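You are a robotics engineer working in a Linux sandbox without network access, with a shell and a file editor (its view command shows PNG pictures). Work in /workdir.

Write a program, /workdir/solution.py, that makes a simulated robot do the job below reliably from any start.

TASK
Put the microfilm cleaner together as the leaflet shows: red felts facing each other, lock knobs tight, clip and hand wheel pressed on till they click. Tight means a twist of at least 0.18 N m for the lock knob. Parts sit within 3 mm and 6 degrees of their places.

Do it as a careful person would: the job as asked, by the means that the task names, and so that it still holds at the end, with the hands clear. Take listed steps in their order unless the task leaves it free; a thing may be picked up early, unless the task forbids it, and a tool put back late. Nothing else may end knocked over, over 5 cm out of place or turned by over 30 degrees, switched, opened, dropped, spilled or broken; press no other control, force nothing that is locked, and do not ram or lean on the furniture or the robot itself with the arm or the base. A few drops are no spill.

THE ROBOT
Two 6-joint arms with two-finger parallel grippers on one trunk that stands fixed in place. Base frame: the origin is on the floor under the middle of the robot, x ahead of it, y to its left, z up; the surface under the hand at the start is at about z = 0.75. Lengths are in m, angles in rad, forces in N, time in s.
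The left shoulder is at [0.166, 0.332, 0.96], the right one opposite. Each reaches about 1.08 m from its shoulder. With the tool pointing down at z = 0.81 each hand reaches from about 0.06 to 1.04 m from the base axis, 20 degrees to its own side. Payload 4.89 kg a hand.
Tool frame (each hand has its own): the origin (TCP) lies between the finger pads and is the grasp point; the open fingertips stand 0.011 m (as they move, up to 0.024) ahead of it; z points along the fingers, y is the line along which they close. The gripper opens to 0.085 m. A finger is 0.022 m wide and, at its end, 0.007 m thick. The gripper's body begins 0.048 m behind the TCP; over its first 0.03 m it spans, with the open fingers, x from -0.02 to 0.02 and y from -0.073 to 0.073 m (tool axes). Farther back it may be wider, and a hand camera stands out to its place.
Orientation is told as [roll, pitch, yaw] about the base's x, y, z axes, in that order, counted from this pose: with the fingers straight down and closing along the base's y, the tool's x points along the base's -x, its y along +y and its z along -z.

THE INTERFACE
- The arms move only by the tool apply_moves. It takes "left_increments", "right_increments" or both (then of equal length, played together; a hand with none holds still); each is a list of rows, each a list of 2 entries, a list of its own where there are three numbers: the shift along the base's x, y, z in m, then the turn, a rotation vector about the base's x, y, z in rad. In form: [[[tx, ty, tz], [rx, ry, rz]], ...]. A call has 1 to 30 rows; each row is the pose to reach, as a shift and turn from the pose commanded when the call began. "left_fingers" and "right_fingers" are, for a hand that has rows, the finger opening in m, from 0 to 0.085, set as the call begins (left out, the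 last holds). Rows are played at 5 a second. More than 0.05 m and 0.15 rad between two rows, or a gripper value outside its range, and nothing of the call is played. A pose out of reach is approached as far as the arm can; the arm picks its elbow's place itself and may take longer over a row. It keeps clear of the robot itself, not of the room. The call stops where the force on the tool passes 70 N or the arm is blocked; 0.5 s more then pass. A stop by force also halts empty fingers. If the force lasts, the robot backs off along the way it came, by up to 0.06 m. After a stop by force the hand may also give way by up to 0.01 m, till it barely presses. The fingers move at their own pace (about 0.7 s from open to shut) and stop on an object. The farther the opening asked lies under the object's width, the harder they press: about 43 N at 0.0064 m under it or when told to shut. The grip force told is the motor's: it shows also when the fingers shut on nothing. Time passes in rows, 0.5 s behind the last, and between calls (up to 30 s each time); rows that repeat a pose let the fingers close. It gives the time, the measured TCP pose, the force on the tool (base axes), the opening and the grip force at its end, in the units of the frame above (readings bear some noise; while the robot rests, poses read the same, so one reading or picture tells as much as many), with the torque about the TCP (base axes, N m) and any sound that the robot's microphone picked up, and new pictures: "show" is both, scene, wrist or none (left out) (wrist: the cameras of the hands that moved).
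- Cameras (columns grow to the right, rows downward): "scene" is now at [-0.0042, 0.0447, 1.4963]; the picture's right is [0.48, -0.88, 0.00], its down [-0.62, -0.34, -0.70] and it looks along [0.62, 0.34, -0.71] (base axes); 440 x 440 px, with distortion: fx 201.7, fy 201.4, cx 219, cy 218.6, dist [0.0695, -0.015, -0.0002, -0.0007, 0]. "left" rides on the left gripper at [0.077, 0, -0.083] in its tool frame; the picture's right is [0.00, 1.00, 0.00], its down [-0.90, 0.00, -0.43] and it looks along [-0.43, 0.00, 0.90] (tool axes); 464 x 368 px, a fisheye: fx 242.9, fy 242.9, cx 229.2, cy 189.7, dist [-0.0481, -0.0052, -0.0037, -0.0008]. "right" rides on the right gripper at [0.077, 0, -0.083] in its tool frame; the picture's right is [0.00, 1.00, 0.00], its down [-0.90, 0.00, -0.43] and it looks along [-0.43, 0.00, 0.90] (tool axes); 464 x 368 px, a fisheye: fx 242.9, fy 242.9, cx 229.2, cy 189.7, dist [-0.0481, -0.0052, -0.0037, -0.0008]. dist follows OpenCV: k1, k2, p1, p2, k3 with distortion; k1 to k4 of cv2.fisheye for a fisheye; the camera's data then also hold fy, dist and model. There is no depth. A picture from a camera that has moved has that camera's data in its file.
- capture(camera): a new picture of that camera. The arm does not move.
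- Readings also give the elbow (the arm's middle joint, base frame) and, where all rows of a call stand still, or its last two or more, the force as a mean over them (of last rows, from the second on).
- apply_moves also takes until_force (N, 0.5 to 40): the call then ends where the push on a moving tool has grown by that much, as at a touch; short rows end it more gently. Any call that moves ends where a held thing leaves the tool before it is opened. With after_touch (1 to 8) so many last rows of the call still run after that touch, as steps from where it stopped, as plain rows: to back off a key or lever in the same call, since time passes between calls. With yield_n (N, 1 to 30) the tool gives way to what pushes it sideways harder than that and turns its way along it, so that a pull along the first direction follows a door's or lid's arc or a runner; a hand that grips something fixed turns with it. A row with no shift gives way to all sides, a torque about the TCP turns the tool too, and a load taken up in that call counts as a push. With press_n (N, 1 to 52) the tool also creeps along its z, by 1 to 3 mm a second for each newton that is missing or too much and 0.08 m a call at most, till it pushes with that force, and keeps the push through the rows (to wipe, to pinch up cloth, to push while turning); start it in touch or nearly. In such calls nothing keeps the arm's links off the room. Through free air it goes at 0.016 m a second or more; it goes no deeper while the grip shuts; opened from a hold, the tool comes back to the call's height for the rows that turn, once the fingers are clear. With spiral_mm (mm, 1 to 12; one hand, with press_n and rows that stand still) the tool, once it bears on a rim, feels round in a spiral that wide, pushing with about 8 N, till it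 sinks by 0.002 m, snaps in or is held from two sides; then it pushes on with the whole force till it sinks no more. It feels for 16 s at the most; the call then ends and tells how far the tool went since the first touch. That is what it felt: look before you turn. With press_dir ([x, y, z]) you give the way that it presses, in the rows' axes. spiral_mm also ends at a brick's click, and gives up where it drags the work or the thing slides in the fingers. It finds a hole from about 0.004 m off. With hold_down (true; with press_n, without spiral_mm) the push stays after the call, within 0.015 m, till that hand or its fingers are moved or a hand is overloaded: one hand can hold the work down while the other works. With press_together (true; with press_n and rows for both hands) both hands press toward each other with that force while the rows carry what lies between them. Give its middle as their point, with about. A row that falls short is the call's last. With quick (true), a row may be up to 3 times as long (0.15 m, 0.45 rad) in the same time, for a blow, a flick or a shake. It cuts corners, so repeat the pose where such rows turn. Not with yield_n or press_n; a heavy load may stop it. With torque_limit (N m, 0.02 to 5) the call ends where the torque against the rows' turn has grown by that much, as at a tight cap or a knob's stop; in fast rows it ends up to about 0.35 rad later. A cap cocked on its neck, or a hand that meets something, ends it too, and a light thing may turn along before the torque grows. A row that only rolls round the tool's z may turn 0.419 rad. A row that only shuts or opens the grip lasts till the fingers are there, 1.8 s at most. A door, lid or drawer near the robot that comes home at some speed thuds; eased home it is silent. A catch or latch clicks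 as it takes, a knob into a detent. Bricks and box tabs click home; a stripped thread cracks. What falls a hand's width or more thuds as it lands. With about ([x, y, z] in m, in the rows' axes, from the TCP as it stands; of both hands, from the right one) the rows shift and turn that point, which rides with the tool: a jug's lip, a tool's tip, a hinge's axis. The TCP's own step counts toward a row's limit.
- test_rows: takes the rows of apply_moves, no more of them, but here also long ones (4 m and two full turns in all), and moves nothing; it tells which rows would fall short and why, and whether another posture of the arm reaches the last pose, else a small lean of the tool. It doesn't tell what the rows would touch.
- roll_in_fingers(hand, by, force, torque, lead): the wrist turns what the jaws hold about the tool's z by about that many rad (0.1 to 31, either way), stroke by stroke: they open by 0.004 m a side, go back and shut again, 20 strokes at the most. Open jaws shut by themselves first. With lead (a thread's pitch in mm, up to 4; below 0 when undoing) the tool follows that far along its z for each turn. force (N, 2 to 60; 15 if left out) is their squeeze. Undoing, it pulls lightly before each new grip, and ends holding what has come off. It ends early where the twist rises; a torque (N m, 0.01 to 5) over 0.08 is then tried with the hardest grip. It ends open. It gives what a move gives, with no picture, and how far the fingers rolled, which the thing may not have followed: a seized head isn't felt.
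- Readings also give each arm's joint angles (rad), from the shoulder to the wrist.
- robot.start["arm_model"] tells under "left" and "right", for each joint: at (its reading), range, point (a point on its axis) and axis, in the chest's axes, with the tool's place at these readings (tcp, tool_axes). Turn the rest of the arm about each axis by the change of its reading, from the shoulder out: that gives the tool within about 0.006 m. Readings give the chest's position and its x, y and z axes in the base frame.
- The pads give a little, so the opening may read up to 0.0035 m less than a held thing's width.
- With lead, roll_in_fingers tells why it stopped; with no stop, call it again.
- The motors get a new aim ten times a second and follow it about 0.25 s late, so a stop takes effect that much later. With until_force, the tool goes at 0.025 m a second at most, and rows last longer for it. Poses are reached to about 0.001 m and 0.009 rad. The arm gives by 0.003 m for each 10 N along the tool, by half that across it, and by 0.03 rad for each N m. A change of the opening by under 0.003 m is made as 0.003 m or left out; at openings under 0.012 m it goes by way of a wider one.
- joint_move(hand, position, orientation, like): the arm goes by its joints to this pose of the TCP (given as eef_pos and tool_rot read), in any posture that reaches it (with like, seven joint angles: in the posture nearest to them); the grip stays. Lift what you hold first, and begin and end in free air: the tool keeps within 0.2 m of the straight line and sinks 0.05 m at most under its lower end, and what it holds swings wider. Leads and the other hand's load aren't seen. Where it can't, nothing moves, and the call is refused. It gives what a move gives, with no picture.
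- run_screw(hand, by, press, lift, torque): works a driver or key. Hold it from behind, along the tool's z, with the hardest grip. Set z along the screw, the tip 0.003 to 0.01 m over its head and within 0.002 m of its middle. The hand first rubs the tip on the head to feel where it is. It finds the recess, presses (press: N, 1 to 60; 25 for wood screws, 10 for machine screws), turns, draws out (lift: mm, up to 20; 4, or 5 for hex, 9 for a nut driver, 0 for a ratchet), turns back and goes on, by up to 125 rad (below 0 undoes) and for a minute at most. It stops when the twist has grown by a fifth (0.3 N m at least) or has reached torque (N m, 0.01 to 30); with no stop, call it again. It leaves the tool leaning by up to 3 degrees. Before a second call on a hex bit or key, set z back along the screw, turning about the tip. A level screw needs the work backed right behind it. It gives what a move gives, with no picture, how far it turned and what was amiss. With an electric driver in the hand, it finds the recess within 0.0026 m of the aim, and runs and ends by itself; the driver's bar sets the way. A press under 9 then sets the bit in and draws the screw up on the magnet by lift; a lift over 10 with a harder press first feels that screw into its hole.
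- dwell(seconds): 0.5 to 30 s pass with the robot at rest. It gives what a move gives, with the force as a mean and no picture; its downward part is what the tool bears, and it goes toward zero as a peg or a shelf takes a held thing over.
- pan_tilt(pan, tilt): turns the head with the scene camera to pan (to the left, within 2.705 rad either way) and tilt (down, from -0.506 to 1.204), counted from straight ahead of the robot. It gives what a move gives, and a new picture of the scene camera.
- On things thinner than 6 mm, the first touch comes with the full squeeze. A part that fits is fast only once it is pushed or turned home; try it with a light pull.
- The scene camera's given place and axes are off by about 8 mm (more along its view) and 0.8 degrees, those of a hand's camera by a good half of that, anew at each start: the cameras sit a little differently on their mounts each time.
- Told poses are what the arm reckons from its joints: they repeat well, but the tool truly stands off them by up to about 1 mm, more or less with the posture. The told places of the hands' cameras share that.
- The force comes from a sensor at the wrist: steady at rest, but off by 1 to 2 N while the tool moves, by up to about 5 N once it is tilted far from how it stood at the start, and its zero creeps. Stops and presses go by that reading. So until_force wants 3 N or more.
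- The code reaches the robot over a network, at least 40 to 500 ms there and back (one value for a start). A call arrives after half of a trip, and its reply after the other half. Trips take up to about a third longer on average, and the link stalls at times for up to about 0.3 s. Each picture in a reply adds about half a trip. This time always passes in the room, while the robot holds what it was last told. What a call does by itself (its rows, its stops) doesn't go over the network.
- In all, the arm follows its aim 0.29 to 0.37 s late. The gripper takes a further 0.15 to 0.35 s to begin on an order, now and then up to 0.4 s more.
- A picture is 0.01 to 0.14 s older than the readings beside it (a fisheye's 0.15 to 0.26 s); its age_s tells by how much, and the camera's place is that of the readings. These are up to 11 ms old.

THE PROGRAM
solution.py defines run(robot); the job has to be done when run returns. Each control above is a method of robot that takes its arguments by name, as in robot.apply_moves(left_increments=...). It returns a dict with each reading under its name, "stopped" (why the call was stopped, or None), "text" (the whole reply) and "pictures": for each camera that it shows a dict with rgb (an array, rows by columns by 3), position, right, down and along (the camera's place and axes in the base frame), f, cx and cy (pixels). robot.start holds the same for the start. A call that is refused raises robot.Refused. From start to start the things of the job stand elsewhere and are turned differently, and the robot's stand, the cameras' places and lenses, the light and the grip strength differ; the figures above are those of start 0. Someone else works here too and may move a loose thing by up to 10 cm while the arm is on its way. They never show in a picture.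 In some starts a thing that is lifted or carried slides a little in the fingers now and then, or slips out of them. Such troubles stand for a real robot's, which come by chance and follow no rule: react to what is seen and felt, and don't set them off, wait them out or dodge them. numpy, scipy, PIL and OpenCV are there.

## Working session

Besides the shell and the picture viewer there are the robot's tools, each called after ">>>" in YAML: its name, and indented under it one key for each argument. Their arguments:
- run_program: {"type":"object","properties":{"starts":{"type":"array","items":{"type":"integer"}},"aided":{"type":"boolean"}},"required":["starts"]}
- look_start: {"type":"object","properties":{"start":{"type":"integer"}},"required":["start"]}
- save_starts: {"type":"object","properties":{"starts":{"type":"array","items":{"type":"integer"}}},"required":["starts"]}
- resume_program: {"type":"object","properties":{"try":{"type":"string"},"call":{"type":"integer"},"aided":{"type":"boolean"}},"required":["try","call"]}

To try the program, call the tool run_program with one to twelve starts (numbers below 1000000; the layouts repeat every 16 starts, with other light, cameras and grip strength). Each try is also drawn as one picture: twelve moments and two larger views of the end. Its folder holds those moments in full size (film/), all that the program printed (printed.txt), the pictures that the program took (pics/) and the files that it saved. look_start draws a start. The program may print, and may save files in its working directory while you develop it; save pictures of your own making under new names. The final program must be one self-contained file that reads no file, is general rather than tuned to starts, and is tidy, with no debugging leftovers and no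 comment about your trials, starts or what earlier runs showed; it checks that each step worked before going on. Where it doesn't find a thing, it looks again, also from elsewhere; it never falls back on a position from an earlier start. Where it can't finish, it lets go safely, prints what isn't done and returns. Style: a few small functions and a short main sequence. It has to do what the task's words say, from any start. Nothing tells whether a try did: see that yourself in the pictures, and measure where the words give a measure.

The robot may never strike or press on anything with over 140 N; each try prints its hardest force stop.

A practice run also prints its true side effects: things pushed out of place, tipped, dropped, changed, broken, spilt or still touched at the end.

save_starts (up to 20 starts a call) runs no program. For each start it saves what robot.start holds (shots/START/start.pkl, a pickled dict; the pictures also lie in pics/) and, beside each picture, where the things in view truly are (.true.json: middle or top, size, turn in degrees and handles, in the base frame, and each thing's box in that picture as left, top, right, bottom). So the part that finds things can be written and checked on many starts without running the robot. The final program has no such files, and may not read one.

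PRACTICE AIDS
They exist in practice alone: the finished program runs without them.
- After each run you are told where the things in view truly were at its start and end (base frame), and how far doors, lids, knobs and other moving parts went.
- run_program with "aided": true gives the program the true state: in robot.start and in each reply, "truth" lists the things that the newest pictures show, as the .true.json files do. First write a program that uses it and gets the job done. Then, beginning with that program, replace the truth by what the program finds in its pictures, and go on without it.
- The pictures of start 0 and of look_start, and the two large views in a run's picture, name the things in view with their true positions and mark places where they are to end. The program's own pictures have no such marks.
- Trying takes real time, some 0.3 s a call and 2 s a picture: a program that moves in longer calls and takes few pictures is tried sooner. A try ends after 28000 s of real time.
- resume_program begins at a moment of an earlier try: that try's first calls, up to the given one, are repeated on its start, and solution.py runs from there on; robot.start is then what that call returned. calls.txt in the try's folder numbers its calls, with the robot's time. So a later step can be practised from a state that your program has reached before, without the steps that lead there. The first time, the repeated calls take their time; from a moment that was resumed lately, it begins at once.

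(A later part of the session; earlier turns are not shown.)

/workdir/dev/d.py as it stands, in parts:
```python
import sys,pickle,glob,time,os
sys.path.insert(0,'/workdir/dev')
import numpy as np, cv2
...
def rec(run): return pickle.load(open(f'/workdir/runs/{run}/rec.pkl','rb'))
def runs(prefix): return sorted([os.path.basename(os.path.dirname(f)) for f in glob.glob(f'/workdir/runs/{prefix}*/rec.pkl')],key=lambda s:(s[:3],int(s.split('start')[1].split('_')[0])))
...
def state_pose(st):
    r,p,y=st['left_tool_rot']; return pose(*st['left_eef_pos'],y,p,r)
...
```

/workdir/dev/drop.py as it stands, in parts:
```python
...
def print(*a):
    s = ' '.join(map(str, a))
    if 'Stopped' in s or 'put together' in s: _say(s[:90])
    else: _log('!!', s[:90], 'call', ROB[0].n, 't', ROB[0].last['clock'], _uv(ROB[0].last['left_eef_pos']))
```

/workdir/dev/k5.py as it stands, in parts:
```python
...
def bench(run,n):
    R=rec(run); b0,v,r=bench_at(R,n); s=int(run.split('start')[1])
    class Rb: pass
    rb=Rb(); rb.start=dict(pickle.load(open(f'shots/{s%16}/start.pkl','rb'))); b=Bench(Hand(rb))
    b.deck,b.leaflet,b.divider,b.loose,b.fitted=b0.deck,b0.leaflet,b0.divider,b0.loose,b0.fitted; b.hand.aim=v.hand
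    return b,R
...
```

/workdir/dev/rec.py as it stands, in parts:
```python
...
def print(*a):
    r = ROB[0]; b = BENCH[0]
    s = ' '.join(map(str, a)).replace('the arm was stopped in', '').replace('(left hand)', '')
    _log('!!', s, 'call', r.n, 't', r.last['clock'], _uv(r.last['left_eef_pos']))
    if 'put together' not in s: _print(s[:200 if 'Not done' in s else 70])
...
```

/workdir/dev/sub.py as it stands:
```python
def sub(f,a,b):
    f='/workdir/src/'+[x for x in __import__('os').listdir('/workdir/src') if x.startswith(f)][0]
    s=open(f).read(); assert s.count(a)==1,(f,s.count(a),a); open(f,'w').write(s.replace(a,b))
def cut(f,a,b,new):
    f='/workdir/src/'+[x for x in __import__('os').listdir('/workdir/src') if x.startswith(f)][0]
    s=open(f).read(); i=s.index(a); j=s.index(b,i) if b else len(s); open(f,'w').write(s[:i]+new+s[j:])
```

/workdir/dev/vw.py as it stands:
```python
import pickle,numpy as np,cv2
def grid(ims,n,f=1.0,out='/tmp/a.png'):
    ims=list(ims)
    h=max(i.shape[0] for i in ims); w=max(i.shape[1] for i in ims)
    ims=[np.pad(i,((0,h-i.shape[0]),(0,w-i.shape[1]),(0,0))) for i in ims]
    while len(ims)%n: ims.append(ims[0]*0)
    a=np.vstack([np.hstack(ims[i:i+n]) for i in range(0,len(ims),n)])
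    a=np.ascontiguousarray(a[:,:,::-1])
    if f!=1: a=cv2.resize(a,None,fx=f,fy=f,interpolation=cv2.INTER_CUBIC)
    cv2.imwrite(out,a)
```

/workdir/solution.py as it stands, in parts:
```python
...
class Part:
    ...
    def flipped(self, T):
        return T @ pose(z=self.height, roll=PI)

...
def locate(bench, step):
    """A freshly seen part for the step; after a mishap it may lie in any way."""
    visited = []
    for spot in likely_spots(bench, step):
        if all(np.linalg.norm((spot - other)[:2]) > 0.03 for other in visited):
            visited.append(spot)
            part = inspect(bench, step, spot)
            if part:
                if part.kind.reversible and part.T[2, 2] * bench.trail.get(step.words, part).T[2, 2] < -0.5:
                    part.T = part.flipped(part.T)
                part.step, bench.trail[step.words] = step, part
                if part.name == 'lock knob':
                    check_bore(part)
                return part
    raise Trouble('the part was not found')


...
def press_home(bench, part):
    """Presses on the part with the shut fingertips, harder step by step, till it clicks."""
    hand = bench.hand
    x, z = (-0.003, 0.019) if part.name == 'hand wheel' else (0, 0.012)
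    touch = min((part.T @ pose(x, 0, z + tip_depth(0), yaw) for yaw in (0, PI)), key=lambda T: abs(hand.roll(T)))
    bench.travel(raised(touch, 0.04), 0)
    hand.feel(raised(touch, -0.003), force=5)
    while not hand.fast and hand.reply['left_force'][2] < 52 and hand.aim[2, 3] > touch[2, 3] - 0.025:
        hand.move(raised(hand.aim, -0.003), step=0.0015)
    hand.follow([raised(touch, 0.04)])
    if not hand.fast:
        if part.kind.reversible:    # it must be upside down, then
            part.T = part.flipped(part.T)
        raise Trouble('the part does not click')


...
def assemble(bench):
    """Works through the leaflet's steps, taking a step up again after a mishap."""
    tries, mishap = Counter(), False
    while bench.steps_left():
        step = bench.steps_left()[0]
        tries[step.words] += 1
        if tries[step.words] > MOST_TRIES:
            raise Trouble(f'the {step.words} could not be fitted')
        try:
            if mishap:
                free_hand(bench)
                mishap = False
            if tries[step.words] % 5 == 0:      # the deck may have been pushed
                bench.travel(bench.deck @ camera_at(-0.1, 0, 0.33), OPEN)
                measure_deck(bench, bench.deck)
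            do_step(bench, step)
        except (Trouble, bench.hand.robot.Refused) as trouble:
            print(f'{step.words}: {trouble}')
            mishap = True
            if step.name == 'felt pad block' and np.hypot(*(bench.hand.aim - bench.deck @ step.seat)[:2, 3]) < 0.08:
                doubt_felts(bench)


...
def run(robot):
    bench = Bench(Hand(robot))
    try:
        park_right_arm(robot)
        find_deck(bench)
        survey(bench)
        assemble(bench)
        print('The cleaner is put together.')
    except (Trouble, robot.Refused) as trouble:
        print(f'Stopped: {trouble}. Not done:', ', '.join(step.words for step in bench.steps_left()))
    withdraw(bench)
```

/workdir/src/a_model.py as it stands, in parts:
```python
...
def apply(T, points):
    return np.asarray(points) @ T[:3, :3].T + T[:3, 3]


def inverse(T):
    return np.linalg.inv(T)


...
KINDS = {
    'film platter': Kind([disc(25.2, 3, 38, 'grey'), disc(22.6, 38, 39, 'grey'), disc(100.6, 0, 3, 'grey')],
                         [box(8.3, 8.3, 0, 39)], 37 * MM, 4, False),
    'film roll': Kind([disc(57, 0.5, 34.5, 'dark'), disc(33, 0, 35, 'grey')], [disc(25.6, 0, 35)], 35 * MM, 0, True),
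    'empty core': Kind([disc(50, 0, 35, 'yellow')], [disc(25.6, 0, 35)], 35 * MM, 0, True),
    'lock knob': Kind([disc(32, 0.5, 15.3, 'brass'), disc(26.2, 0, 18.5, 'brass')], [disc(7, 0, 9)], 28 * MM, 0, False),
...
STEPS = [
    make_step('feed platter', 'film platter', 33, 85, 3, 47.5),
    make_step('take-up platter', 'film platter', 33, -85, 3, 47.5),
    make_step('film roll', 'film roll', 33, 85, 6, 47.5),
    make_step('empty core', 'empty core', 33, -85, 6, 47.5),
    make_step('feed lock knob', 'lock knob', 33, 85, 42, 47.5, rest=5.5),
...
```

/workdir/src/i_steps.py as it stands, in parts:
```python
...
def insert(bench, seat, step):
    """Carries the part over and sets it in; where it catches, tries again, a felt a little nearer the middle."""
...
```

```bash
cd /workdir; cp good_032.py solution.py; for s in 176 178 179 181 183; do echo == $s; grep -E "felt|DROP.*felt" runs/036_start$s/log.txt | grep -E "DROP|^(far|near) felt|!!|ferry" | cut -c1-150; grep "in place .* felt 1" runs/036_start$s/log.txt | tail -2 | cut -c1-150; done; grep -c DROP runs/036*/log.txt | tr '\n' ' '
```

```text
== 176
far felt t 729.8 call 397 #83 spot [ -89. -223.  -10.] -> [ -88. -223.  -10.] views 1 | true [-0.8 -2.4 -1.5] tilt 0/0 dyaw -1.5 loose 6
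near felt t 762.3 call 416 #88 spot [   0. -410.  -10.] -> [  -1. -409.  -10.] views 1 | true [-0.9 -2.1 -1.5] tilt 0/0 dyaw -0.4 loose 5
   DROP near felt [-66.   5.  99.]
!! near felt: drop call 426 t 785.8 [-67.   5.  99.]
far felt t 800.5 call 435 #93 spot [-44.   5.  20.] -> [-44.   6.  20.] views 3 | true [ 0.8 -1.1 -2.1] tilt 0/0 dyaw 0.6 loose 4
near felt t 814.6 call 441 #96 spot [-61. -16. -11.] -> None loose 3
near felt t 850.1 call 461 #106 spot [  92. -134.  -10.] -> None loose 3
near felt t 865.4 call 467 #109 spot [-94.  -8. -10.] -> None loose 3
near felt t 880.5 call 473 #112 spot [-94. -50. -10.] -> None loose 3
near felt t 897.6 call 479 #115 spot [-322.   82.  -10.] -> [-319.   86.  -19.] views 3 | true [-1.1 -3.2 -2.5] tilt 90/90 dyaw -167.1 loose 4
    ferry felt pad block ((1.06), (0.52), ([-190.,  210.,  -31.]))
near felt t 944.2 call 497 #120 spot [-190.  210.  -11.] -> [-192.  210.  -10.] views 3 | true [ 0.5 -0.8 -1.8] tilt 180/0 dyaw 179.2 loose 4
    in place far felt 1 (True_, (0.69), 0.55, ' | true [-1.9 -1.9 -1.5] tilt 0/0 dyaw 1.5') #124
    in place near felt 1 (True_, (0.89), 0.74, ' | true [-0.3 -1.1 -1.4] tilt 180/0 dyaw -179.2') #124
== 178
far felt t 675.0 call 285 #68 spot [  47. -232.  -10.] -> [  46. -232.  -10.] views 1 | true [ 0.5  0.5 -0.4] tilt 0/0 dyaw 0.4 loose 5
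   DROP far felt [-114.  -15.   66.]
!! far felt: drop call 295 t 699.9 [-115.  -14.   66.]
far felt t 721.2 call 304 #73 spot [-101.  -54.  -10.] -> [-126.   -3.  -20.] views 3 | true [ 0.9  0.3 -0.7] tilt 90/90 dyaw 179.7 loose 5
    ferry felt pad block ((0.26), (0.26), ([-250., -360.,  -20.]))
far felt t 775.5 call 322 #78 spot [-235. -347.  -20.] -> [-235. -346.  -20.] views 3 | true [ 0.5  0.4 -0.8] tilt 90/89 dyaw 179.0 loose 5
    ferry felt pad block ((0.5), (1.05), ([-250., -270.,  -30.]))
!! far felt: the part slipped out of the fingers call 330 t 796.4 [-227. -338.   45.]
far felt t 821.5 call 339 #83 spot [-235. -347.  -20.] -> [-235. -348.  -20.] views 3 | true [ 0.5  1.  -0.5] tilt 90/90 dyaw -179.2 loose 5
    ferry felt pad block ((0.52), (1.05), ([-250., -360.,  -30.]))
far felt t 906.1 call 375 #96 spot [-250. -360.  -10.] -> [-250. -360.  -10.] views 3 | true [ 0.2  0.4 -0.2] tilt 180/0 dyaw 179.2 loose 5
near felt t 946.8 call 394 #101 spot [-100. -405.  -10.] -> [-100. -405.  -10.] views 1 | true [ 0.1  0.6 -0. ] tilt 0/0 dyaw 1.4 loose 4
!! near felt: the part has shifted in the fingers call 403 t 970.3 [-69.   5.  99.]
far felt t 1001.7 call 416 #107 spot [-44.   5.  20.] -> [-43.   5.  20.] views 3 | true [-0.3  0.6  0. ] tilt 180/0 dyaw -179.2 loose 5
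near felt t 1019.1 call 422 #110 spot [-160.  -90.  -10.] -> [-163.  -90.  -10.] views 3 | true [ 0.1  0.3 -0.3] tilt 0/0 dyaw -0.2 loose 4
    in place far felt 1 (True_, (0.84), 0.79, ' | true [-0.9  0.7 -0. ] tilt 180/0 dyaw -178.2') #114
    in place near felt 1 (True_, (0.88), 0.91, ' | true [ 1.  -0.3 -0.1] tilt 0/0 dyaw 0.3') #114
== 179
far felt t 700.6 call 312 #75 spot [ 276. -268.  -10.] -> [ 276. -269.  -10.] views 1 | true [ 1.5  2.  -0.7] tilt 0/0 dyaw -0.4 loose 6
    ferry felt pad block ((0.54), (0.54), ([ -70., -240.,  -30.]))
   DROP far felt [ 128. -268.   65.]
!! far felt: drop call 323 t 725.9 [ 127. -268.   65.]
far felt t 745.3 call 332 #80 spot [ 173. -265.   -7.] -> [ 147. -226.  -18.] views 3 | true [-0.3  1.6 -0.2] tilt 86/95 dyaw -177.7 loose 6
    ferry felt pad block ((0.88), (0.79), ([-190., -330.,  -30.]))
far felt t 802.8 call 350 #85 spot [-190. -330.  -10.] -> [-190. -330.  -10.] views 3 | true [-1.   0.2  0.1] tilt 180/0 dyaw -178.9 loose 6
near felt t 842.8 call 369 #90 spot [  77. -448.  -10.] -> [  75. -448.  -10.] views 1 | true [-0.4  1.4 -0.3] tilt 0/0 dyaw -0.7 loose 5
    in place far felt 1 (True_, (0.94), 0.95, ' | true [-1.7  1.8 -0.3] tilt 180/0 dyaw -177.6') #94
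    in place near felt 1 (True_, (0.81), 0.91, ' | true [ 0.3  1.6 -0.4] tilt 0/0 dyaw 0.5') #94
== 181
far felt t 661.4 call 341 #83 spot [  97. -376.  -10.] -> [  96. -376.  -10.] views 1 | true [ 0.2  0.3 -1.1] tilt 0/0 dyaw 1.7 loose 6
   DROP far felt [ -13. -298.   66.]
!! far felt: drop call 351 t 680.3 [ -14. -297.   66.]
far felt t 699.6 call 360 #88 spot [   1. -336.  -11.] -> [  -1. -370.  -21.] views 3 | true [-0.5  0.5 -0. ] tilt 90/90 dyaw 0.0 loose 6
    ferry felt pad block ((0.53), (1.05), ([-100., -330.,  -31.]))
far felt t 751.6 call 379 #93 spot [-100. -330.  -11.] -> [-101. -330.  -10.] views 3 | true [-0.3  0.  -0.9] tilt 0/0 dyaw -0.3 loose 6
near felt t 783.1 call 398 #98 spot [ 210. -366.  -10.] -> [ 209. -365.  -10.] views 1 | true [ 0.3  0.8 -1.2] tilt 0/0 dyaw 0.5 loose 5
    ferry felt pad block ((0.15), (0.15), ([  80., -360.,  -31.]))
near felt t 821.0 call 416 #103 spot [  80. -360.  -11.] -> [  81. -359.  -10.] views 3 | true [-0.9 -0.5 -0.8] tilt 0/0 dyaw -0.1 loose 5
    in place far felt 1 (True_, (0.79), 1.0, ' | true [-0.8 -0.3 -1.1] tilt 0/0 dyaw -0.4') #107
    in place near felt 1 (True_, (0.62), 0.79, ' | true [ 0.1 -0.5 -1.1] tilt 0/0 dyaw -0.4') #107
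== 183
far felt t 630.8 call 323 #79 spot [ -98. -359.  -10.] -> [ -98. -359.  -10.] views 1 | true [ 0.5  0.2 -0.2] tilt 0/0 dyaw -1.0 loose 6
   DROP far felt [-50. -50. 111.]
!! far felt: drop call 333 t 653.2 [-50. -50. 111.]
far felt t 670.1 call 342 #84 spot [-58. -85. -10.] -> [-167.  -75.  -18.] views 3 | true [-0.8  0.7 -2.1] tilt 90/84 dyaw -178.5 loose 6
    ferry felt pad block ((0.42), (1.05), ([-220., -120.,  -30.]))
far felt t 718.6 call 360 #89 spot [-220. -120.  -10.] -> [-221. -121.  -10.] views 3 | true [-0.5  1.1  0. ] tilt 180/0 dyaw -179.3 loose 6
near felt t 753.7 call 379 #94 spot [  73. -494.  -10.] -> [  73. -494.  -10.] views 1 | true [ 0.3  0.4 -0.2] tilt 0/0 dyaw 1.8 loose 5
    in place far felt 1 (True_, (0.93), 0.67, ' | true [-1.1  0.2 -0.2] tilt 180/0 dyaw -177.8') #98
    in place near felt 1 (True_, (0.89), 0.89, ' | true [ 0.7  0.3 -0.2] tilt 0/0 dyaw -0.7') #98
runs/036_start176/log.txt:6 runs/036_start177/log.txt:2 runs/036_start178/log.txt:7 runs/036_start179/log.txt:9 runs/036_start180/log.txt:5 runs/036_start181/log.txt:5 runs/036_start182/log.txt:8 runs/036_start183/log.txt:5 runs/036_start184/log.txt:6 runs/036_start185/log.txt:7 runs/036_start186/log.txt:7 runs/036_start187/log.txt:6 
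```

```bash
cd /workdir; cat dev/u3.py; python3 - <<'EOF'
import sys; sys.path.insert(0,'dev')
from d import *
for run in runs('036'):
    R=rec(run); last={}
    for i,r in enumerate(R['rec']):
        for t in r['truth']:
            if t['centre'][2]>0.795 and t['name'] in KINDS: last[(t['name'],round(t['centre'][0]*50),round(t['centre'][1]*10))]=(i,t)
    fin=R['rec'][-1]['truth']
    print(run,[(t['name'],t['tilt']) for t in fin if t['name'] in KINDS and t['tilt']>3],len([t for t in fin if t['name'] in KINDS]))
EOF
```

```text
from d import *
import re
for run in sum((runs(p) for p in sys.argv[1:]),[]):
    R=rec(run); rs=R['rec']; D=R['extra']['deck']
    for l in open(f'runs/{run}/log.txt'):
        if not(l.startswith('!!') and ('drop' in l or 'left the tool' in l or 'slipped' in l)): continue
        w=l[3:].split(':')[0]; step=[s for s in STEPS if s.words==w]
        if not step or not KINDS[step[0].name].reversible: continue
        name=step[0].name; call=int(re.search(r'call (\d+)',l)[1]); stop=np.array([float(x) for x in l[l.rindex('[')+1:l.rindex(']')].split()])
        def tr(r):
            if not r.get('trail',{}).get(w): return
            T=r['trail'][w][1]; ts=[t for t in r['truth'] if t['name']==name and np.linalg.norm(t['centre']-T[:3,3])<0.035]
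            if not ts or np.linalg.norm((state_pose(r['state'])-T)[:2,3])>0.08: return
            t=min(ts,key=lambda t:np.linalg.norm(t['centre']-T[:3,3])); return inverse(D)@T,t['tilt'],apply(inverse(D),t['centre'])*1e3
        b=[x for x in (tr(r) for r in rs if r['tag']=='grip' and r['call']<call) if x]; a=[x for x in (tr(r) for r in rs if r['tag']=='grip' and r['call']>call) if x]
        if not a or not b: continue
        T0,t0,c0=b[-1]; T1,t1,c1=a[0]; d=unit((stop-c0)[:2])
        L=inverse(D)@[r for r in rs if r['call']>call][0]['trail'][w][1]
        land=L[:2,3]*1e3-(0 if run>='027' else min(45,np.linalg.norm((stop-c0)[:2]))*d)
        if 30<t1<150 and (t0<10 or t0>170):
            nxt=[x for x in a if x[1]<10 or x[1]>170]; ly=[x for x in a if 30<x[1]<150]
            if nxt and len(ly)==2:
                ok=abs(nxt[0][1]-t0)<20; e=unit(T1[:2,2])*(1 if ok else -1); disp=c1[:2]-land
                s=f"{run[-3:]} {'H' if 'drop' in l else 'R'} {w[:10]:10} h {stop[2]+30-KINDS[name].grip_z*1e3:3.0f} {'ok ' if ok else 'BAD'} along {e@d:5.2f} disp {e@disp:4.0f} of {np.linalg.norm(disp):3.0f}"
                if 'felt' in w: s+=f" red z {T1[2,0]:4.1f} turn cue {-T1[2,0]*(e@L[:2,0]):5.2f} n.n {T1[:2,0]@L[:2,0]:5.2f}"
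                print(s)
036_start176 [('felt pad block', 180)] 12
036_start177 [] 12
036_start178 [('dust roller', 180), ('felt pad block', 180)] 12
036_start179 [('felt pad block', 180)] 12
036_start180 [] 12
036_start181 [] 12
036_start182 [('empty core', 180)] 12
036_start183 [('felt pad block', 180)] 12
036_start184 [] 12
036_start185 [] 12
036_start186 [('guide roller', 180)] 12
036_start187 [('film roll', 180)] 12
```

```bash
cd /workdir; python3 dev/u3.py 022 023 027 028 036 | sort -k3,4 -s | cut -c1-130; ls runs/*/rec.pkl >/dev/null; grep -h "left the tool\|slipped out" runs/0{1,2,3}*/log.txt | grep -v "^$" | wc -l
```

```text
133 H dust rolle h  79 ok  along -0.67 disp   22 of  42
138 H dust rolle h  87 ok  along -0.96 disp   59 of  60
144 H dust rolle h  78 BAD along  0.68 disp   13 of  59
146 H dust rolle h  48 ok  along -0.45 disp    8 of  40
147 H dust rolle h  55 ok  along -0.40 disp   84 of  84
174 H dust rolle h  54 ok  along  0.66 disp   16 of  19
175 H dust rolle h  54 ok  along -0.83 disp   38 of  39
184 H dust rolle h  54 ok  along  0.39 disp   46 of  48
112 H empty core h  90 ok  along  0.88 disp   85 of  85
132 H empty core h  82 ok  along -0.99 disp   51 of 158
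143 H empty core h 114 ok  along -1.00 disp   59 of  60
167 H empty core h  50 ok  along  0.19 disp   51 of  51
173 H empty core h  90 ok  along  0.52 disp   32 of  32
185 H empty core h  50 ok  along -0.96 disp   78 of  78
186 H empty core h  90 ok  along -0.98 disp   96 of  97
128 H far felt   h  66 ok  along  0.69 disp   93 of  94 red z -0.0 turn cue  0.00 n.n  0.77
132 H far felt   h  50 BAD along  0.72 disp   17 of  18 red z  0.0 turn cue -0.00 n.n  0.83
136 H far felt   h  49 ok  along  0.92 disp   96 of 115 red z  1.0 turn cue  0.83 n.n -0.04
140 R far felt   h  50 ok  along -0.22 disp   17 of  23 red z -0.0 turn cue  0.00 n.n  1.00
142 H far felt   h  50 ok  along  0.73 disp   56 of  62 red z  0.0 turn cue  0.00 n.n  1.00
164 H far felt   h  90 ok  along  0.98 disp    5 of   6 red z  0.0 turn cue -0.00 n.n  0.98
165 H far felt   h  55 ok  along -0.77 disp   68 of  74 red z -1.0 turn cue -0.02 n.n -0.03
167 H far felt   h  87 ok  along -0.78 disp   28 of  33 red z  1.0 turn cue  0.97 n.n -0.01
171 H far felt   h  50 ok  along -0.37 disp   24 of  53 red z -1.0 turn cue -0.22 n.n  0.01
173 H far felt   h  50 ok  along -0.99 disp   50 of  51 red z -1.0 turn cue  0.91 n.n -0.00
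179 H far felt   h  49 BAD along -0.55 disp   18 of  44 red z -1.0 turn cue -0.78 n.n -0.05
181 H far felt   h  50 ok  along -0.43 disp   34 of  34 red z  1.0 turn cue  1.00 n.n -0.01
182 H far felt   h  55 ok  along  0.31 disp   40 of  57 red z  1.0 turn cue  0.93 n.n  0.01
183 H far felt   h  95 BAD along  0.31 disp -106 of 109 red z  1.0 turn cue  0.68 n.n -0.08
136 H film roll  h  87 ok  along -1.00 disp   73 of  73
143 H film roll  h  55 ok  along -0.80 disp    3 of  85
144 H film roll  h  66 BAD along  0.94 disp    9 of  18
168 H film roll  h  95 ok  along -0.30 disp   50 of  59
185 H film roll  h  87 ok  along -1.00 disp   24 of  61
128 H guide roll h  90 BAD along  0.83 disp -116 of 117
136 H guide roll h  48 BAD along  0.99 disp   73 of  73
144 R guide roll h  50 ok  along -0.30 disp   40 of  40
182 H guide roll h  95 ok  along -0.85 disp    6 of  18
187 H guide roll h 103 ok  along -0.22 disp   30 of  30
129 H near felt  h  83 ok  along -0.43 disp   80 of 207 red z  1.0 turn cue  0.53 n.n  0.01
130 H near felt  h  50 ok  along  0.00 disp   20 of  28 red z -1.0 turn cue  0.75 n.n  0.13
132 H near felt  h  83 BAD along  0.33 disp -147 of 150 red z  1.0 turn cue -0.93 n.n  0.02
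138 H near felt  h  54 ok  along -0.91 disp   65 of  67 red z -1.0 turn cue  0.53 n.n  0.01
140 H near felt  h  50 ok  along -0.98 disp   46 of  46 red z -0.0 turn cue  0.00 n.n  0.98
146 H near felt  h  58 ok  along -0.90 disp   85 of  86 red z  1.0 turn cue  0.00 n.n -0.01
176 H near felt  h  83 BAD along -0.87 disp -239 of 278 red z -1.0 turn cue  0.53 n.n  0.17
184 H near felt  h  50 ok  along -0.72 disp   36 of  36 red z  0.0 turn cue  0.00 n.n  1.00
182 H pad clip   h  95 ok  along -0.92 disp   11 of  18
57
```

```bash
cd /workdir; grep -H "left the tool\|slipped out" runs/0{1,2,3}*/log.txt | sed 's/the arm was stopped in//; s/(left hand)//; s/the held thing left the tool.*call/LEFT call/; s/runs.//; s/.log.txt//' | cut -c1-130 | tail -62
```

```text
011_start32:   TROUBLE film roll the arm was stopped on its way (stopped in row 3 : the held thing left the tool; the commanded po
011_start35:   TROUBLE lock knob the arm was stopped on its way (stopped in row 8 : the held thing left the tool; the commanded po
012_start48:   TROUBLE film platter  row 4  left the tool 80.3 [  90. -307.   58.]
012_start48:   TROUBLE felt pad block  row 4  left the tool 450.4 [ -11. -332.   67.]
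015_start69:!! near felt:  row 9 : LEFT call 253 t 517.0 [  15. -197.   71.]
015_start69:!! near felt:  row 15 : LEFT call 270 t 555.4 [-66.   5. 100.]
015_start69:!! hand wheel:  row 9 : LEFT call 410 t 858.2 [  82. -312.   51.]
015_start70:!! film roll:  row 4 : LEFT call 83 t 139.6 [-100. -158.   55.]
015_start72:!! far felt:  row 6 : LEFT call 305 t 527.0 [-121.  -80.   71.]
015_start72:!! far felt: the part slipped out of the fingers call 321 t 561.8 [-151. -162.   34.]
015_start72:!! far felt:  row 14 : LEFT call 338 t 606.5 [-171. -162.   59.]
015_start72:!! far felt: the part slipped out of the fingers call 431 t 792.0 [-159.   -1.   66.]
015_start73:!! feed lock knob: the part slipped out of the fingers call 109 t 180.6 [-83. 378.  22.]
015_start73:!! dust roller:  row 5 : LEFT call 318 t 576.6 [  8. 301.  58.]
015_start77:!! feed lock knob:  row 13 : LEFT call 341 t 791.7 [ 28. 147.  66.]
015_start78:!! far felt:  row 24 : LEFT call 400 t 798.4 [-253.  281.   57.]
020_start72:!! far felt:  row 8 : LEFT call 262 t 470.0 [-161. -122.   66.]
020_start72:!! far felt:  row 18 : LEFT call 313 t 592.9 [-153.  -68.   71.]
020_start77:!! film roll: the part slipped out of the fingers call 75 t 123.4 [-173. -305.   41.]
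020_start77:!! take-up lock knob: the part slipped out of the fingers call 173 t 319.1 [ -96. -378.   35.]
021_start111:!! feed platter:  row 6 : LEFT call 359 t 788.9 [-191.  281.   63.]
021_start119:!! film roll:  row 17 : LEFT call 76 t 143.5 [-34. -54. 110.]
021_start148:!! take-up lock knob: the part slipped out of the fingers call 172 t 355.5 [ 141. -505.   27.]
021_start69:!! feed platter:  row 5 : LEFT call 42 t 74.1 [106. 227. 108.]
021_start70:!! take-up lock knob:  row 8 : LEFT call 192 t 353.8 [  45. -283.   48.]
021_start70:!! dust roller:  row 14 : LEFT call 341 t 620.7 [-12. 218.  58.]
022_start131:!! feed platter:  row 4 : LEFT call 42 t 80.7 [ 56. 249.  63.]
022_start131:!! feed lock knob:  row 12 : LEFT call 146 t 299.2 [  78. -256.   48.]
022_start132:!! feed platter:  row 5 : LEFT call 51 t 107.9 [ -9. 236.  58.]
023_start136:!! film roll: the part slipped out of the fingers call 117 t 262.8 [-191. -330.   38.]
023_start137:!! take-up lock knob:  row 10 : LEFT call 291 t 667.5 [-87. 339.  45.]
023_start140:!! far felt:  row 9 : LEFT call 244 t 466.0 [ -74. -223.   66.]
023_start140:!! hand wheel:  row 11 : LEFT call 451 t 883.1 [  37. -249.   47.]
023_start140:!! hand wheel:  row 11 : LEFT call 468 t 924.7 [  -6. -195.   51.]
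023_start144:!! guide roller: the part slipped out of the fingers call 703 t 1670.4 [-65. 322.  60.]
027_start203:!! empty core:  row 6 : LEFT call 97 t 192.2 [-100.  184.   60.]
027_start204:!! guide roller: the part slipped out of the fingers call 345 t 639.3 [ 80. 300.  60.]
028_start164:!! take-up lock knob:  row 9 : LEFT call 210 t 402.0 [ -16. -397.   62.]
028_start166:!! take-up lock knob:  row 5 : LEFT call 341 t 692.5 [  62. -311.   53.]
028_start169:!! take-up platter: the part slipped out of the fingers call 82 t 145.7 [ 175. -460.   50.]
028_start172:!! far felt:  row 21 : LEFT call 297 t 572.1 [-38. -14. 110.]
028_start173:!! take-up lock knob:  row 14 : LEFT call 392 t 879.4 [ -10. -227.   48.]
029_start164:!! hand wheel:  row 7 : LEFT call 169 t 1229.3 [  85. -273.   47.]
031_start173:!! pad clip:  row 21 : LEFT call 58 t 1383.6 [-191. -244.   84.]
036_start178:!! far felt: the part slipped out of the fingers call 330 t 796.4 [-227. -338.   45.]
036_start181:!! take-up platter:  row 4 : LEFT call 68 t 107.0 [  27. -149.   97.]
036_start181:!! film roll:  row 6 : LEFT call 111 t 196.4 [ -44. -245.   55.]
036_start182:!! pad clip:  row 14 : LEFT call 517 t 1059.1 [-174. -188.   48.]
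036_start184:!! film roll:  row 6 : LEFT call 99 t 167.1 [-108. -221.   60.]
036_start185:!! take-up platter: the part slipped out of the fingers call 66 t 132.6 [ 175. -458.   45.]
036_start185:!! feed lock knob: the part slipped out of the fingers call 272 t 648.7 [-160.  359.   48.]
036_start185:!! pad clip: the part slipped out of the fingers call 507 t 1202.2 [ -1. -17.  46.]
036_start185:!! dust roller:  row 5 : LEFT call 585 t 1375.9 [  6. 298.  57.]
036_start185:!! guide roller:  row 11 : LEFT call 656 t 1545.7 [-17. 170.  60.]
036_start186:!! film roll:  row 13 : LEFT call 118 t 270.7 [ -18. -196.   55.]
036_start186:!! far felt:  row 5 : LEFT call 358 t 857.0 [  96. -209.   66.]
036_start186:!! hand wheel:  row 9 : LEFT call 571 t 1423.9 [ -91. -172.   48.]
```

```bash
cd /workdir; cat > dev/u8.py <<'EOF'
from d import *
import re
for run in sum((runs(p) for p in sys.argv[1:]),[]):
    R=rec(run); rs=R['rec']; D=R['extra']['deck']
    for l in open(f'runs/{run}/log.txt'):
        if not(l.startswith('!!') and ('drop' in l or 'left the tool' in l or 'slipped' in l)): continue
        w=l[3:].split(':')[0]; step=[s for s in STEPS if s.words==w]
        if not step or not KINDS[step[0].name].reversible: continue
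        name=step[0].name; call=int(re.search(r'call (\d+)',l)[1]); stop=np.array([float(x) for x in l[l.rindex('[')+1:l.rindex(']')].split()])
        def tr(r):
            if not r.get('trail',{}).get(w): return
            T=r['trail'][w][1]; ts=[t for t in r['truth'] if t['name']==name and np.linalg.norm(t['centre']-T[:3,3])<0.035]
            if not ts or np.linalg.norm((state_pose(r['state'])-T)[:2,3])>0.08: return
            t=min(ts,key=lambda t:np.linalg.norm(t['centre']-T[:3,3])); return inverse(D)@T,t['tilt'],apply(inverse(D),t['centre'])*1e3
        b=[x for x in (tr(r) for r in rs if r['tag']=='grip' and r['call']<call) if x]; a=[x for x in (tr(r) for r in rs if r['tag']=='grip' and r['call']>call) if x]
        if not a or not b: continue
        T0,t0,c0=b[-1]; T1,t1,c1=a[0]
        L=inverse(D)@[r for r in rs if r['call']>call][0]['trail'][w][1]
        if t0<10 or t0>170:
            res='lying' if 30<t1<150 else 'same' if abs(t1-t0)<40 else 'FLIP'
            print(f"{'H' if 'drop' in l else 'R'} {name[:10]:10} {res:5} {run[-3:]} h {stop[2]+30-KINDS[name].grip_z*1e3:3.0f} disp {np.linalg.norm(c1[:2]-L[:2,3]*1e3):3.0f} at {np.round(L[:2,3]*1e3)}")
EOF
python3 dev/u8.py 015 020 021 022 023 027 028 036 > /tmp/u8.txt; grep ^R /tmp/u8.txt | sort -k2,4; echo; grep ^H /tmp/u8.txt | grep -v lying | grep -E " (16|17|18)[0-9] h" | sort -k2,4
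```

```text
R dust rolle same  185 h  49 disp  16 at [ 18. 333.]
R dust rolle same  t70 h  50 disp  50 at [-12. 218.]
R empty core same  203 h  55 disp   7 at [-119.  223.]
R felt pad b lying 140 h  50 disp  65 at [ -76. -221.]
R felt pad b lying t72 h  50 disp  41 at [-160. -120.]
R felt pad b lying t72 h  55 disp  39 at [-155.  -66.]
R felt pad b same  186 h  50 disp  18 at [ 116. -243.]
R film roll  lying 119 h 105 disp  36 at [-33. -55.]
R film roll  same  136 h  33 disp   3 at [-190. -330.]
R film roll  same  181 h  50 disp   9 at [ -53. -287.]
R film roll  same  184 h  55 disp  46 at [-124. -260.]
R film roll  same  186 h  50 disp  33 at [ -24. -235.]
R film roll  same  t77 h  36 disp   5 at [-172. -306.]
R guide roll lying 144 h  50 disp  40 at [-65. 322.]
R guide roll lying 185 h  50 disp   6 at [-10. 202.]
R guide roll lying 204 h  50 disp  42 at [ 80. 300.]
R pad clip   same  185 h  49 disp   1 at [-12.  19.]

H dust rolle same  166 h  50 disp   9 at [  8. 268.]
H dust rolle same  177 h  54 disp   7 at [ 99. 364.]
H dust rolle same  179 h  50 disp   5 at [  9. 316.]
H empty core FLIP  182 h  55 disp  95 at [-93. 142.]
H empty core same  166 h  83 disp   6 at [-26. -49.]
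H empty core same  168 h  50 disp  20 at [ 50. 270.]
H empty core same  174 h  87 disp  25 at [ 5. -3.]
H empty core same  175 h  69 disp  12 at [12. 18.]
H empty core same  179 h  87 disp   2 at [  5. -55.]
H felt pad b same  164 h  90 disp   5 at [ -63. -105.]
H felt pad b same  166 h  50 disp   1 at [-144.    5.]
H felt pad b same  170 h  55 disp  34 at [  71. -296.]
H felt pad b same  172 h  62 disp 427 at [-43.   5.]
H felt pad b same  174 h  53 disp   4 at [-104. -252.]
H felt pad b same  175 h  55 disp  48 at [ -23. -314.]
H film roll  FLIP  169 h  74 disp  98 at [ -77. -151.]
H film roll  FLIP  170 h  66 disp  55 at [  6. -64.]
H film roll  FLIP  187 h  62 disp  92 at [ -43. -164.]
H film roll  same  165 h  55 disp  27 at [ -32. -280.]
H film roll  same  171 h  50 disp   5 at [ -95. -276.]
H film roll  same  172 h  55 disp  34 at [ 126. -299.]
H film roll  same  174 h  50 disp  17 at [  66. -367.]
H film roll  same  179 h  87 disp   1 at [33. 85.]
H guide roll same  169 h  99 disp  37 at [-58. 100.]
H guide roll same  176 h  82 disp   4 at [-38. 191.]
H guide roll same  177 h  50 disp   4 at [-189.  -36.]
H guide roll same  179 h  79 disp  12 at [-94. -70.]
H pad clip   FLIP  165 h  55 disp   8 at [ 11. 347.]
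H pad clip   FLIP  178 h  95 disp  90 at [-59.  46.]
H pad clip   FLIP  183 h  55 disp  46 at [-164.  123.]
H pad clip   same  168 h  95 disp  15 at [-20.  84.]
H pad clip   same  174 h  55 disp  12 at [-42. 322.]
H pad clip   same  176 h  95 disp  31 at [-44.  24.]
H pad clip   same  179 h  55 disp  32 at [ 52. 265.]
H pad clip   same  180 h  99 disp   7 at [-78. 110.]
H pad clip   same  181 h  90 disp   9 at [-33. 112.]
H pad clip   same  185 h  95 disp  45 at [-54.   5.]
```

```bash
cd /workdir; cat > /tmp/e5.py <<'EOF'
import sys; sys.path.insert(0,'/workdir/dev')
from sub import *
sub('j_',"        except (Trouble, bench.hand.robot.Refused) as trouble:","        except (Trouble, ValueError, bench.hand.robot.Refused) as trouble:")
sub('j_',"    except (Trouble, robot.Refused) as trouble:","    except (Trouble, ValueError, robot.Refused) as trouble:")
sub('g_',"""                if part.kind.reversible and part.T[2, 2] * bench.trail.get(step.words, part).T[2, 2] < -0.5:
                    part.T = part.flipped(part.T)
""","""                if part.kind.reversible and part.T[2, 2] * bench.trail.get(step.words, part).T[2, 2] < -0.5:
                    part.T = part.flipped(part.T)       # the way up that it was left
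""")
sub('i_',"        if part.kind.reversible:    # it must be upside down, then\n","        if part.kind.reversible:    # upside down it looks the same but cannot click\n")
EOF
python3 /tmp/e5.py; cat src/*.py > solution.py; python3 - <<'EOF'
import ast,re,collections
s=open('/workdir/solution.py').read(); t=ast.parse(s)
words=collections.Counter(re.findall(r'[A-Za-z_]\w*',s))
names=[n.name for n in ast.walk(t) if isinstance(n,(ast.FunctionDef,ast.ClassDef))]+[n.id for n in ast.walk(t) if isinstance(n,ast.Name) and isinstance(n.ctx,ast.Store)]+[a.asname or a.name for n in ast.walk(t) if isinstance(n,(ast.Import,ast.ImportFrom)) for a in n.names]
print('unused',{n for n in names if words[n]<2}); print('long',[i for i,l in enumerate(s.splitlines(),1) if len(l)>120], len(s.splitlines()))
print('longest fns',sorted([(n.end_lineno-n.lineno+1,n.name) for n in ast.walk(t) if isinstance(n,ast.FunctionDef)])[-5:])
print(re.findall(r'open\(|pickle|truth|DEV|TODO|sleep',s))
EOF
grep -n "#" solution.py | grep -v "^[0-9]*:# ---" | cut -c1-140; diff good_032.py solution.py | head -120
```

```text
unused {'run'}
long [] 1564
longest fns [(20, 'lower'), (21, 'assemble'), (21, 'inspect'), (24, 'edge_points'), (29, 'fit')]
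[]
24:TIGHT = 0.27        # N m: the twist of 0.18 that is asked for, with a margin
25:MOST_TRIES = 12     # for one step
133:# solids: the first is the one that the jaws take; grip_z: the TCP's height over the foot in a grip;
134:# symmetry: how many turns about its axis leave the part as it was (0: any); reversible: whether it
135:# looks the same upside down
161:# The leaflet is a tent card; its frame lies in the sloping face, x up from the middle of its foot.
166:# seat: the part's place in the deck's frame; entry: how far above that it meets its pin or slot;
167:# rest: how far above it the part stops till it is screwed or pressed home
199:        self.views = list(views)        # the pictures that its pose rests on
219:ROLL_LIMIT = 2.8     # of the last joint
220:STRETCH = 0.803      # of upper arm and forearm together, short of a straight elbow
221:BERTH = 0.013        # kept round hand and load in free air
222:PAD = 0.015          # from the TCP down to where the pads take a part
223:STOP_LAG = 2         # rows that the arm runs on before a stop takes effect
257:        self.earlier = self.aim     # where the hand was when the cause of its stop arose
258:        self.fast = False           # whether the part in work has clicked home or come tight
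346:        self.trail = {}         # for each step that was begun, its part as last known
347:        self.load = None        # the part that the fingers carry
683:# each material in shade and in light, and how far its tint may stray from that line
908:    least = 0.33 if bench.hand.fast else 0.48       # a part that was felt to be fast need not show so well
1047:            part.score = 0      # any fresh sighting replaces it
1090:                    part.T = part.flipped(part.T)       # the way up that it was left
1100:GAP = 0.018                 # by which the jaws are wider than a part as they come down round it
1101:FIRM_HOLD = 140 * MM ** 2   # of a part between the pads
1383:    if felt:    # down past the other felt at a distance, then up to its face
1450:        if part.kind.reversible:    # upside down it looks the same but cannot click
1535:            if tries[step.words] % 5 == 0:      # the deck may have been pushed
154,155c154
< DECK = [box(180, 320, -30, 0), box(50, 39, 0, 8, x=-54, y=5),
<         disc(11, 0, 47.5, x=33, y=85), disc(11, 0, 47.5, x=33, y=-85),
---
> PINS = [disc(11, 0, 47.5, x=33, y=85), disc(11, 0, 47.5, x=33, y=-85),
157a157
> DECK = [box(180, 320, -30, 0), box(50, 39, 0, 8, x=-54, y=5), *PINS]
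854,855c854,856
<     share = colour_share(part, part.views)
<     return match > 0.5 and (match + share > 0.9 or match > 0.68 and share > 0.1)
---
>     """The more of a part's edges match, the less of its colours need show."""
>     least = np.interp(match, (0.44, 0.5, 0.68, 0.72), (0.55, 0.4, 0.22, -0.1))
>     return match > 0.44 and colour_share(part, part.views) > least
864c865
<         if area < whole * (0.012 if name == 'film roll' else 0.06):
---
>         if area < whole * (0.012 if name == 'film roll' else 0.04 if tumbled else 0.06):
962c963
<     votes = [evidence(bench, view, DECK[1:], sure) for view in views]
---
>     votes = [evidence(bench, view, PINS, sure) for view in views]
1076c1077
<         votes = [evidence(bench, view, DECK[1:], others)]
---
>         votes = [evidence(bench, view, PINS, others)]
1089c1090
<                     part.T = part.flipped(part.T)
---
>                     part.T = part.flipped(part.T)       # the way up that it was left
1303c1304
<     if hand.feel(raised(touch, -0.004), force=4):
---
>     if hand.feel(raised(touch, -0.008), force=4):
1310c1311
<     """Moves a part that the upright hand cannot take to where it can, or else a neighbour that hems it in."""
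---
>     """Moves what lies on a part's seat, or the part to where the upright hand can take it, or what hems it in."""
1312a1314,1315
>     seat = bench.deck @ wanted.step.seat
>     in_the_way = [part for part in bench.loose if part.overlaps(Part(wanted.name, seat))]
1314,1315c1317,1318
<     for part in sorted(neighbours, key=lambda part: apart(part.T, wanted.T)):
<         choice = ferry_plan(bench, part, bench.deck @ wanted.step.seat)
---
>     for part in in_the_way + sorted(neighbours, key=lambda part: apart(part.T, wanted.T)):
>         choice = ferry_plan(bench, part, seat)
1447c1450
<         if part.kind.reversible:    # it must be upside down, then
---
>         if part.kind.reversible:    # upside down it looks the same but cannot click
1536c1539
<         except (Trouble, bench.hand.robot.Refused) as trouble:
---
>         except (Trouble, ValueError, bench.hand.robot.Refused) as trouble:
1559c1562
<     except (Trouble, robot.Refused) as trouble:
---
>     except (Trouble, ValueError, robot.Refused) as trouble:
```

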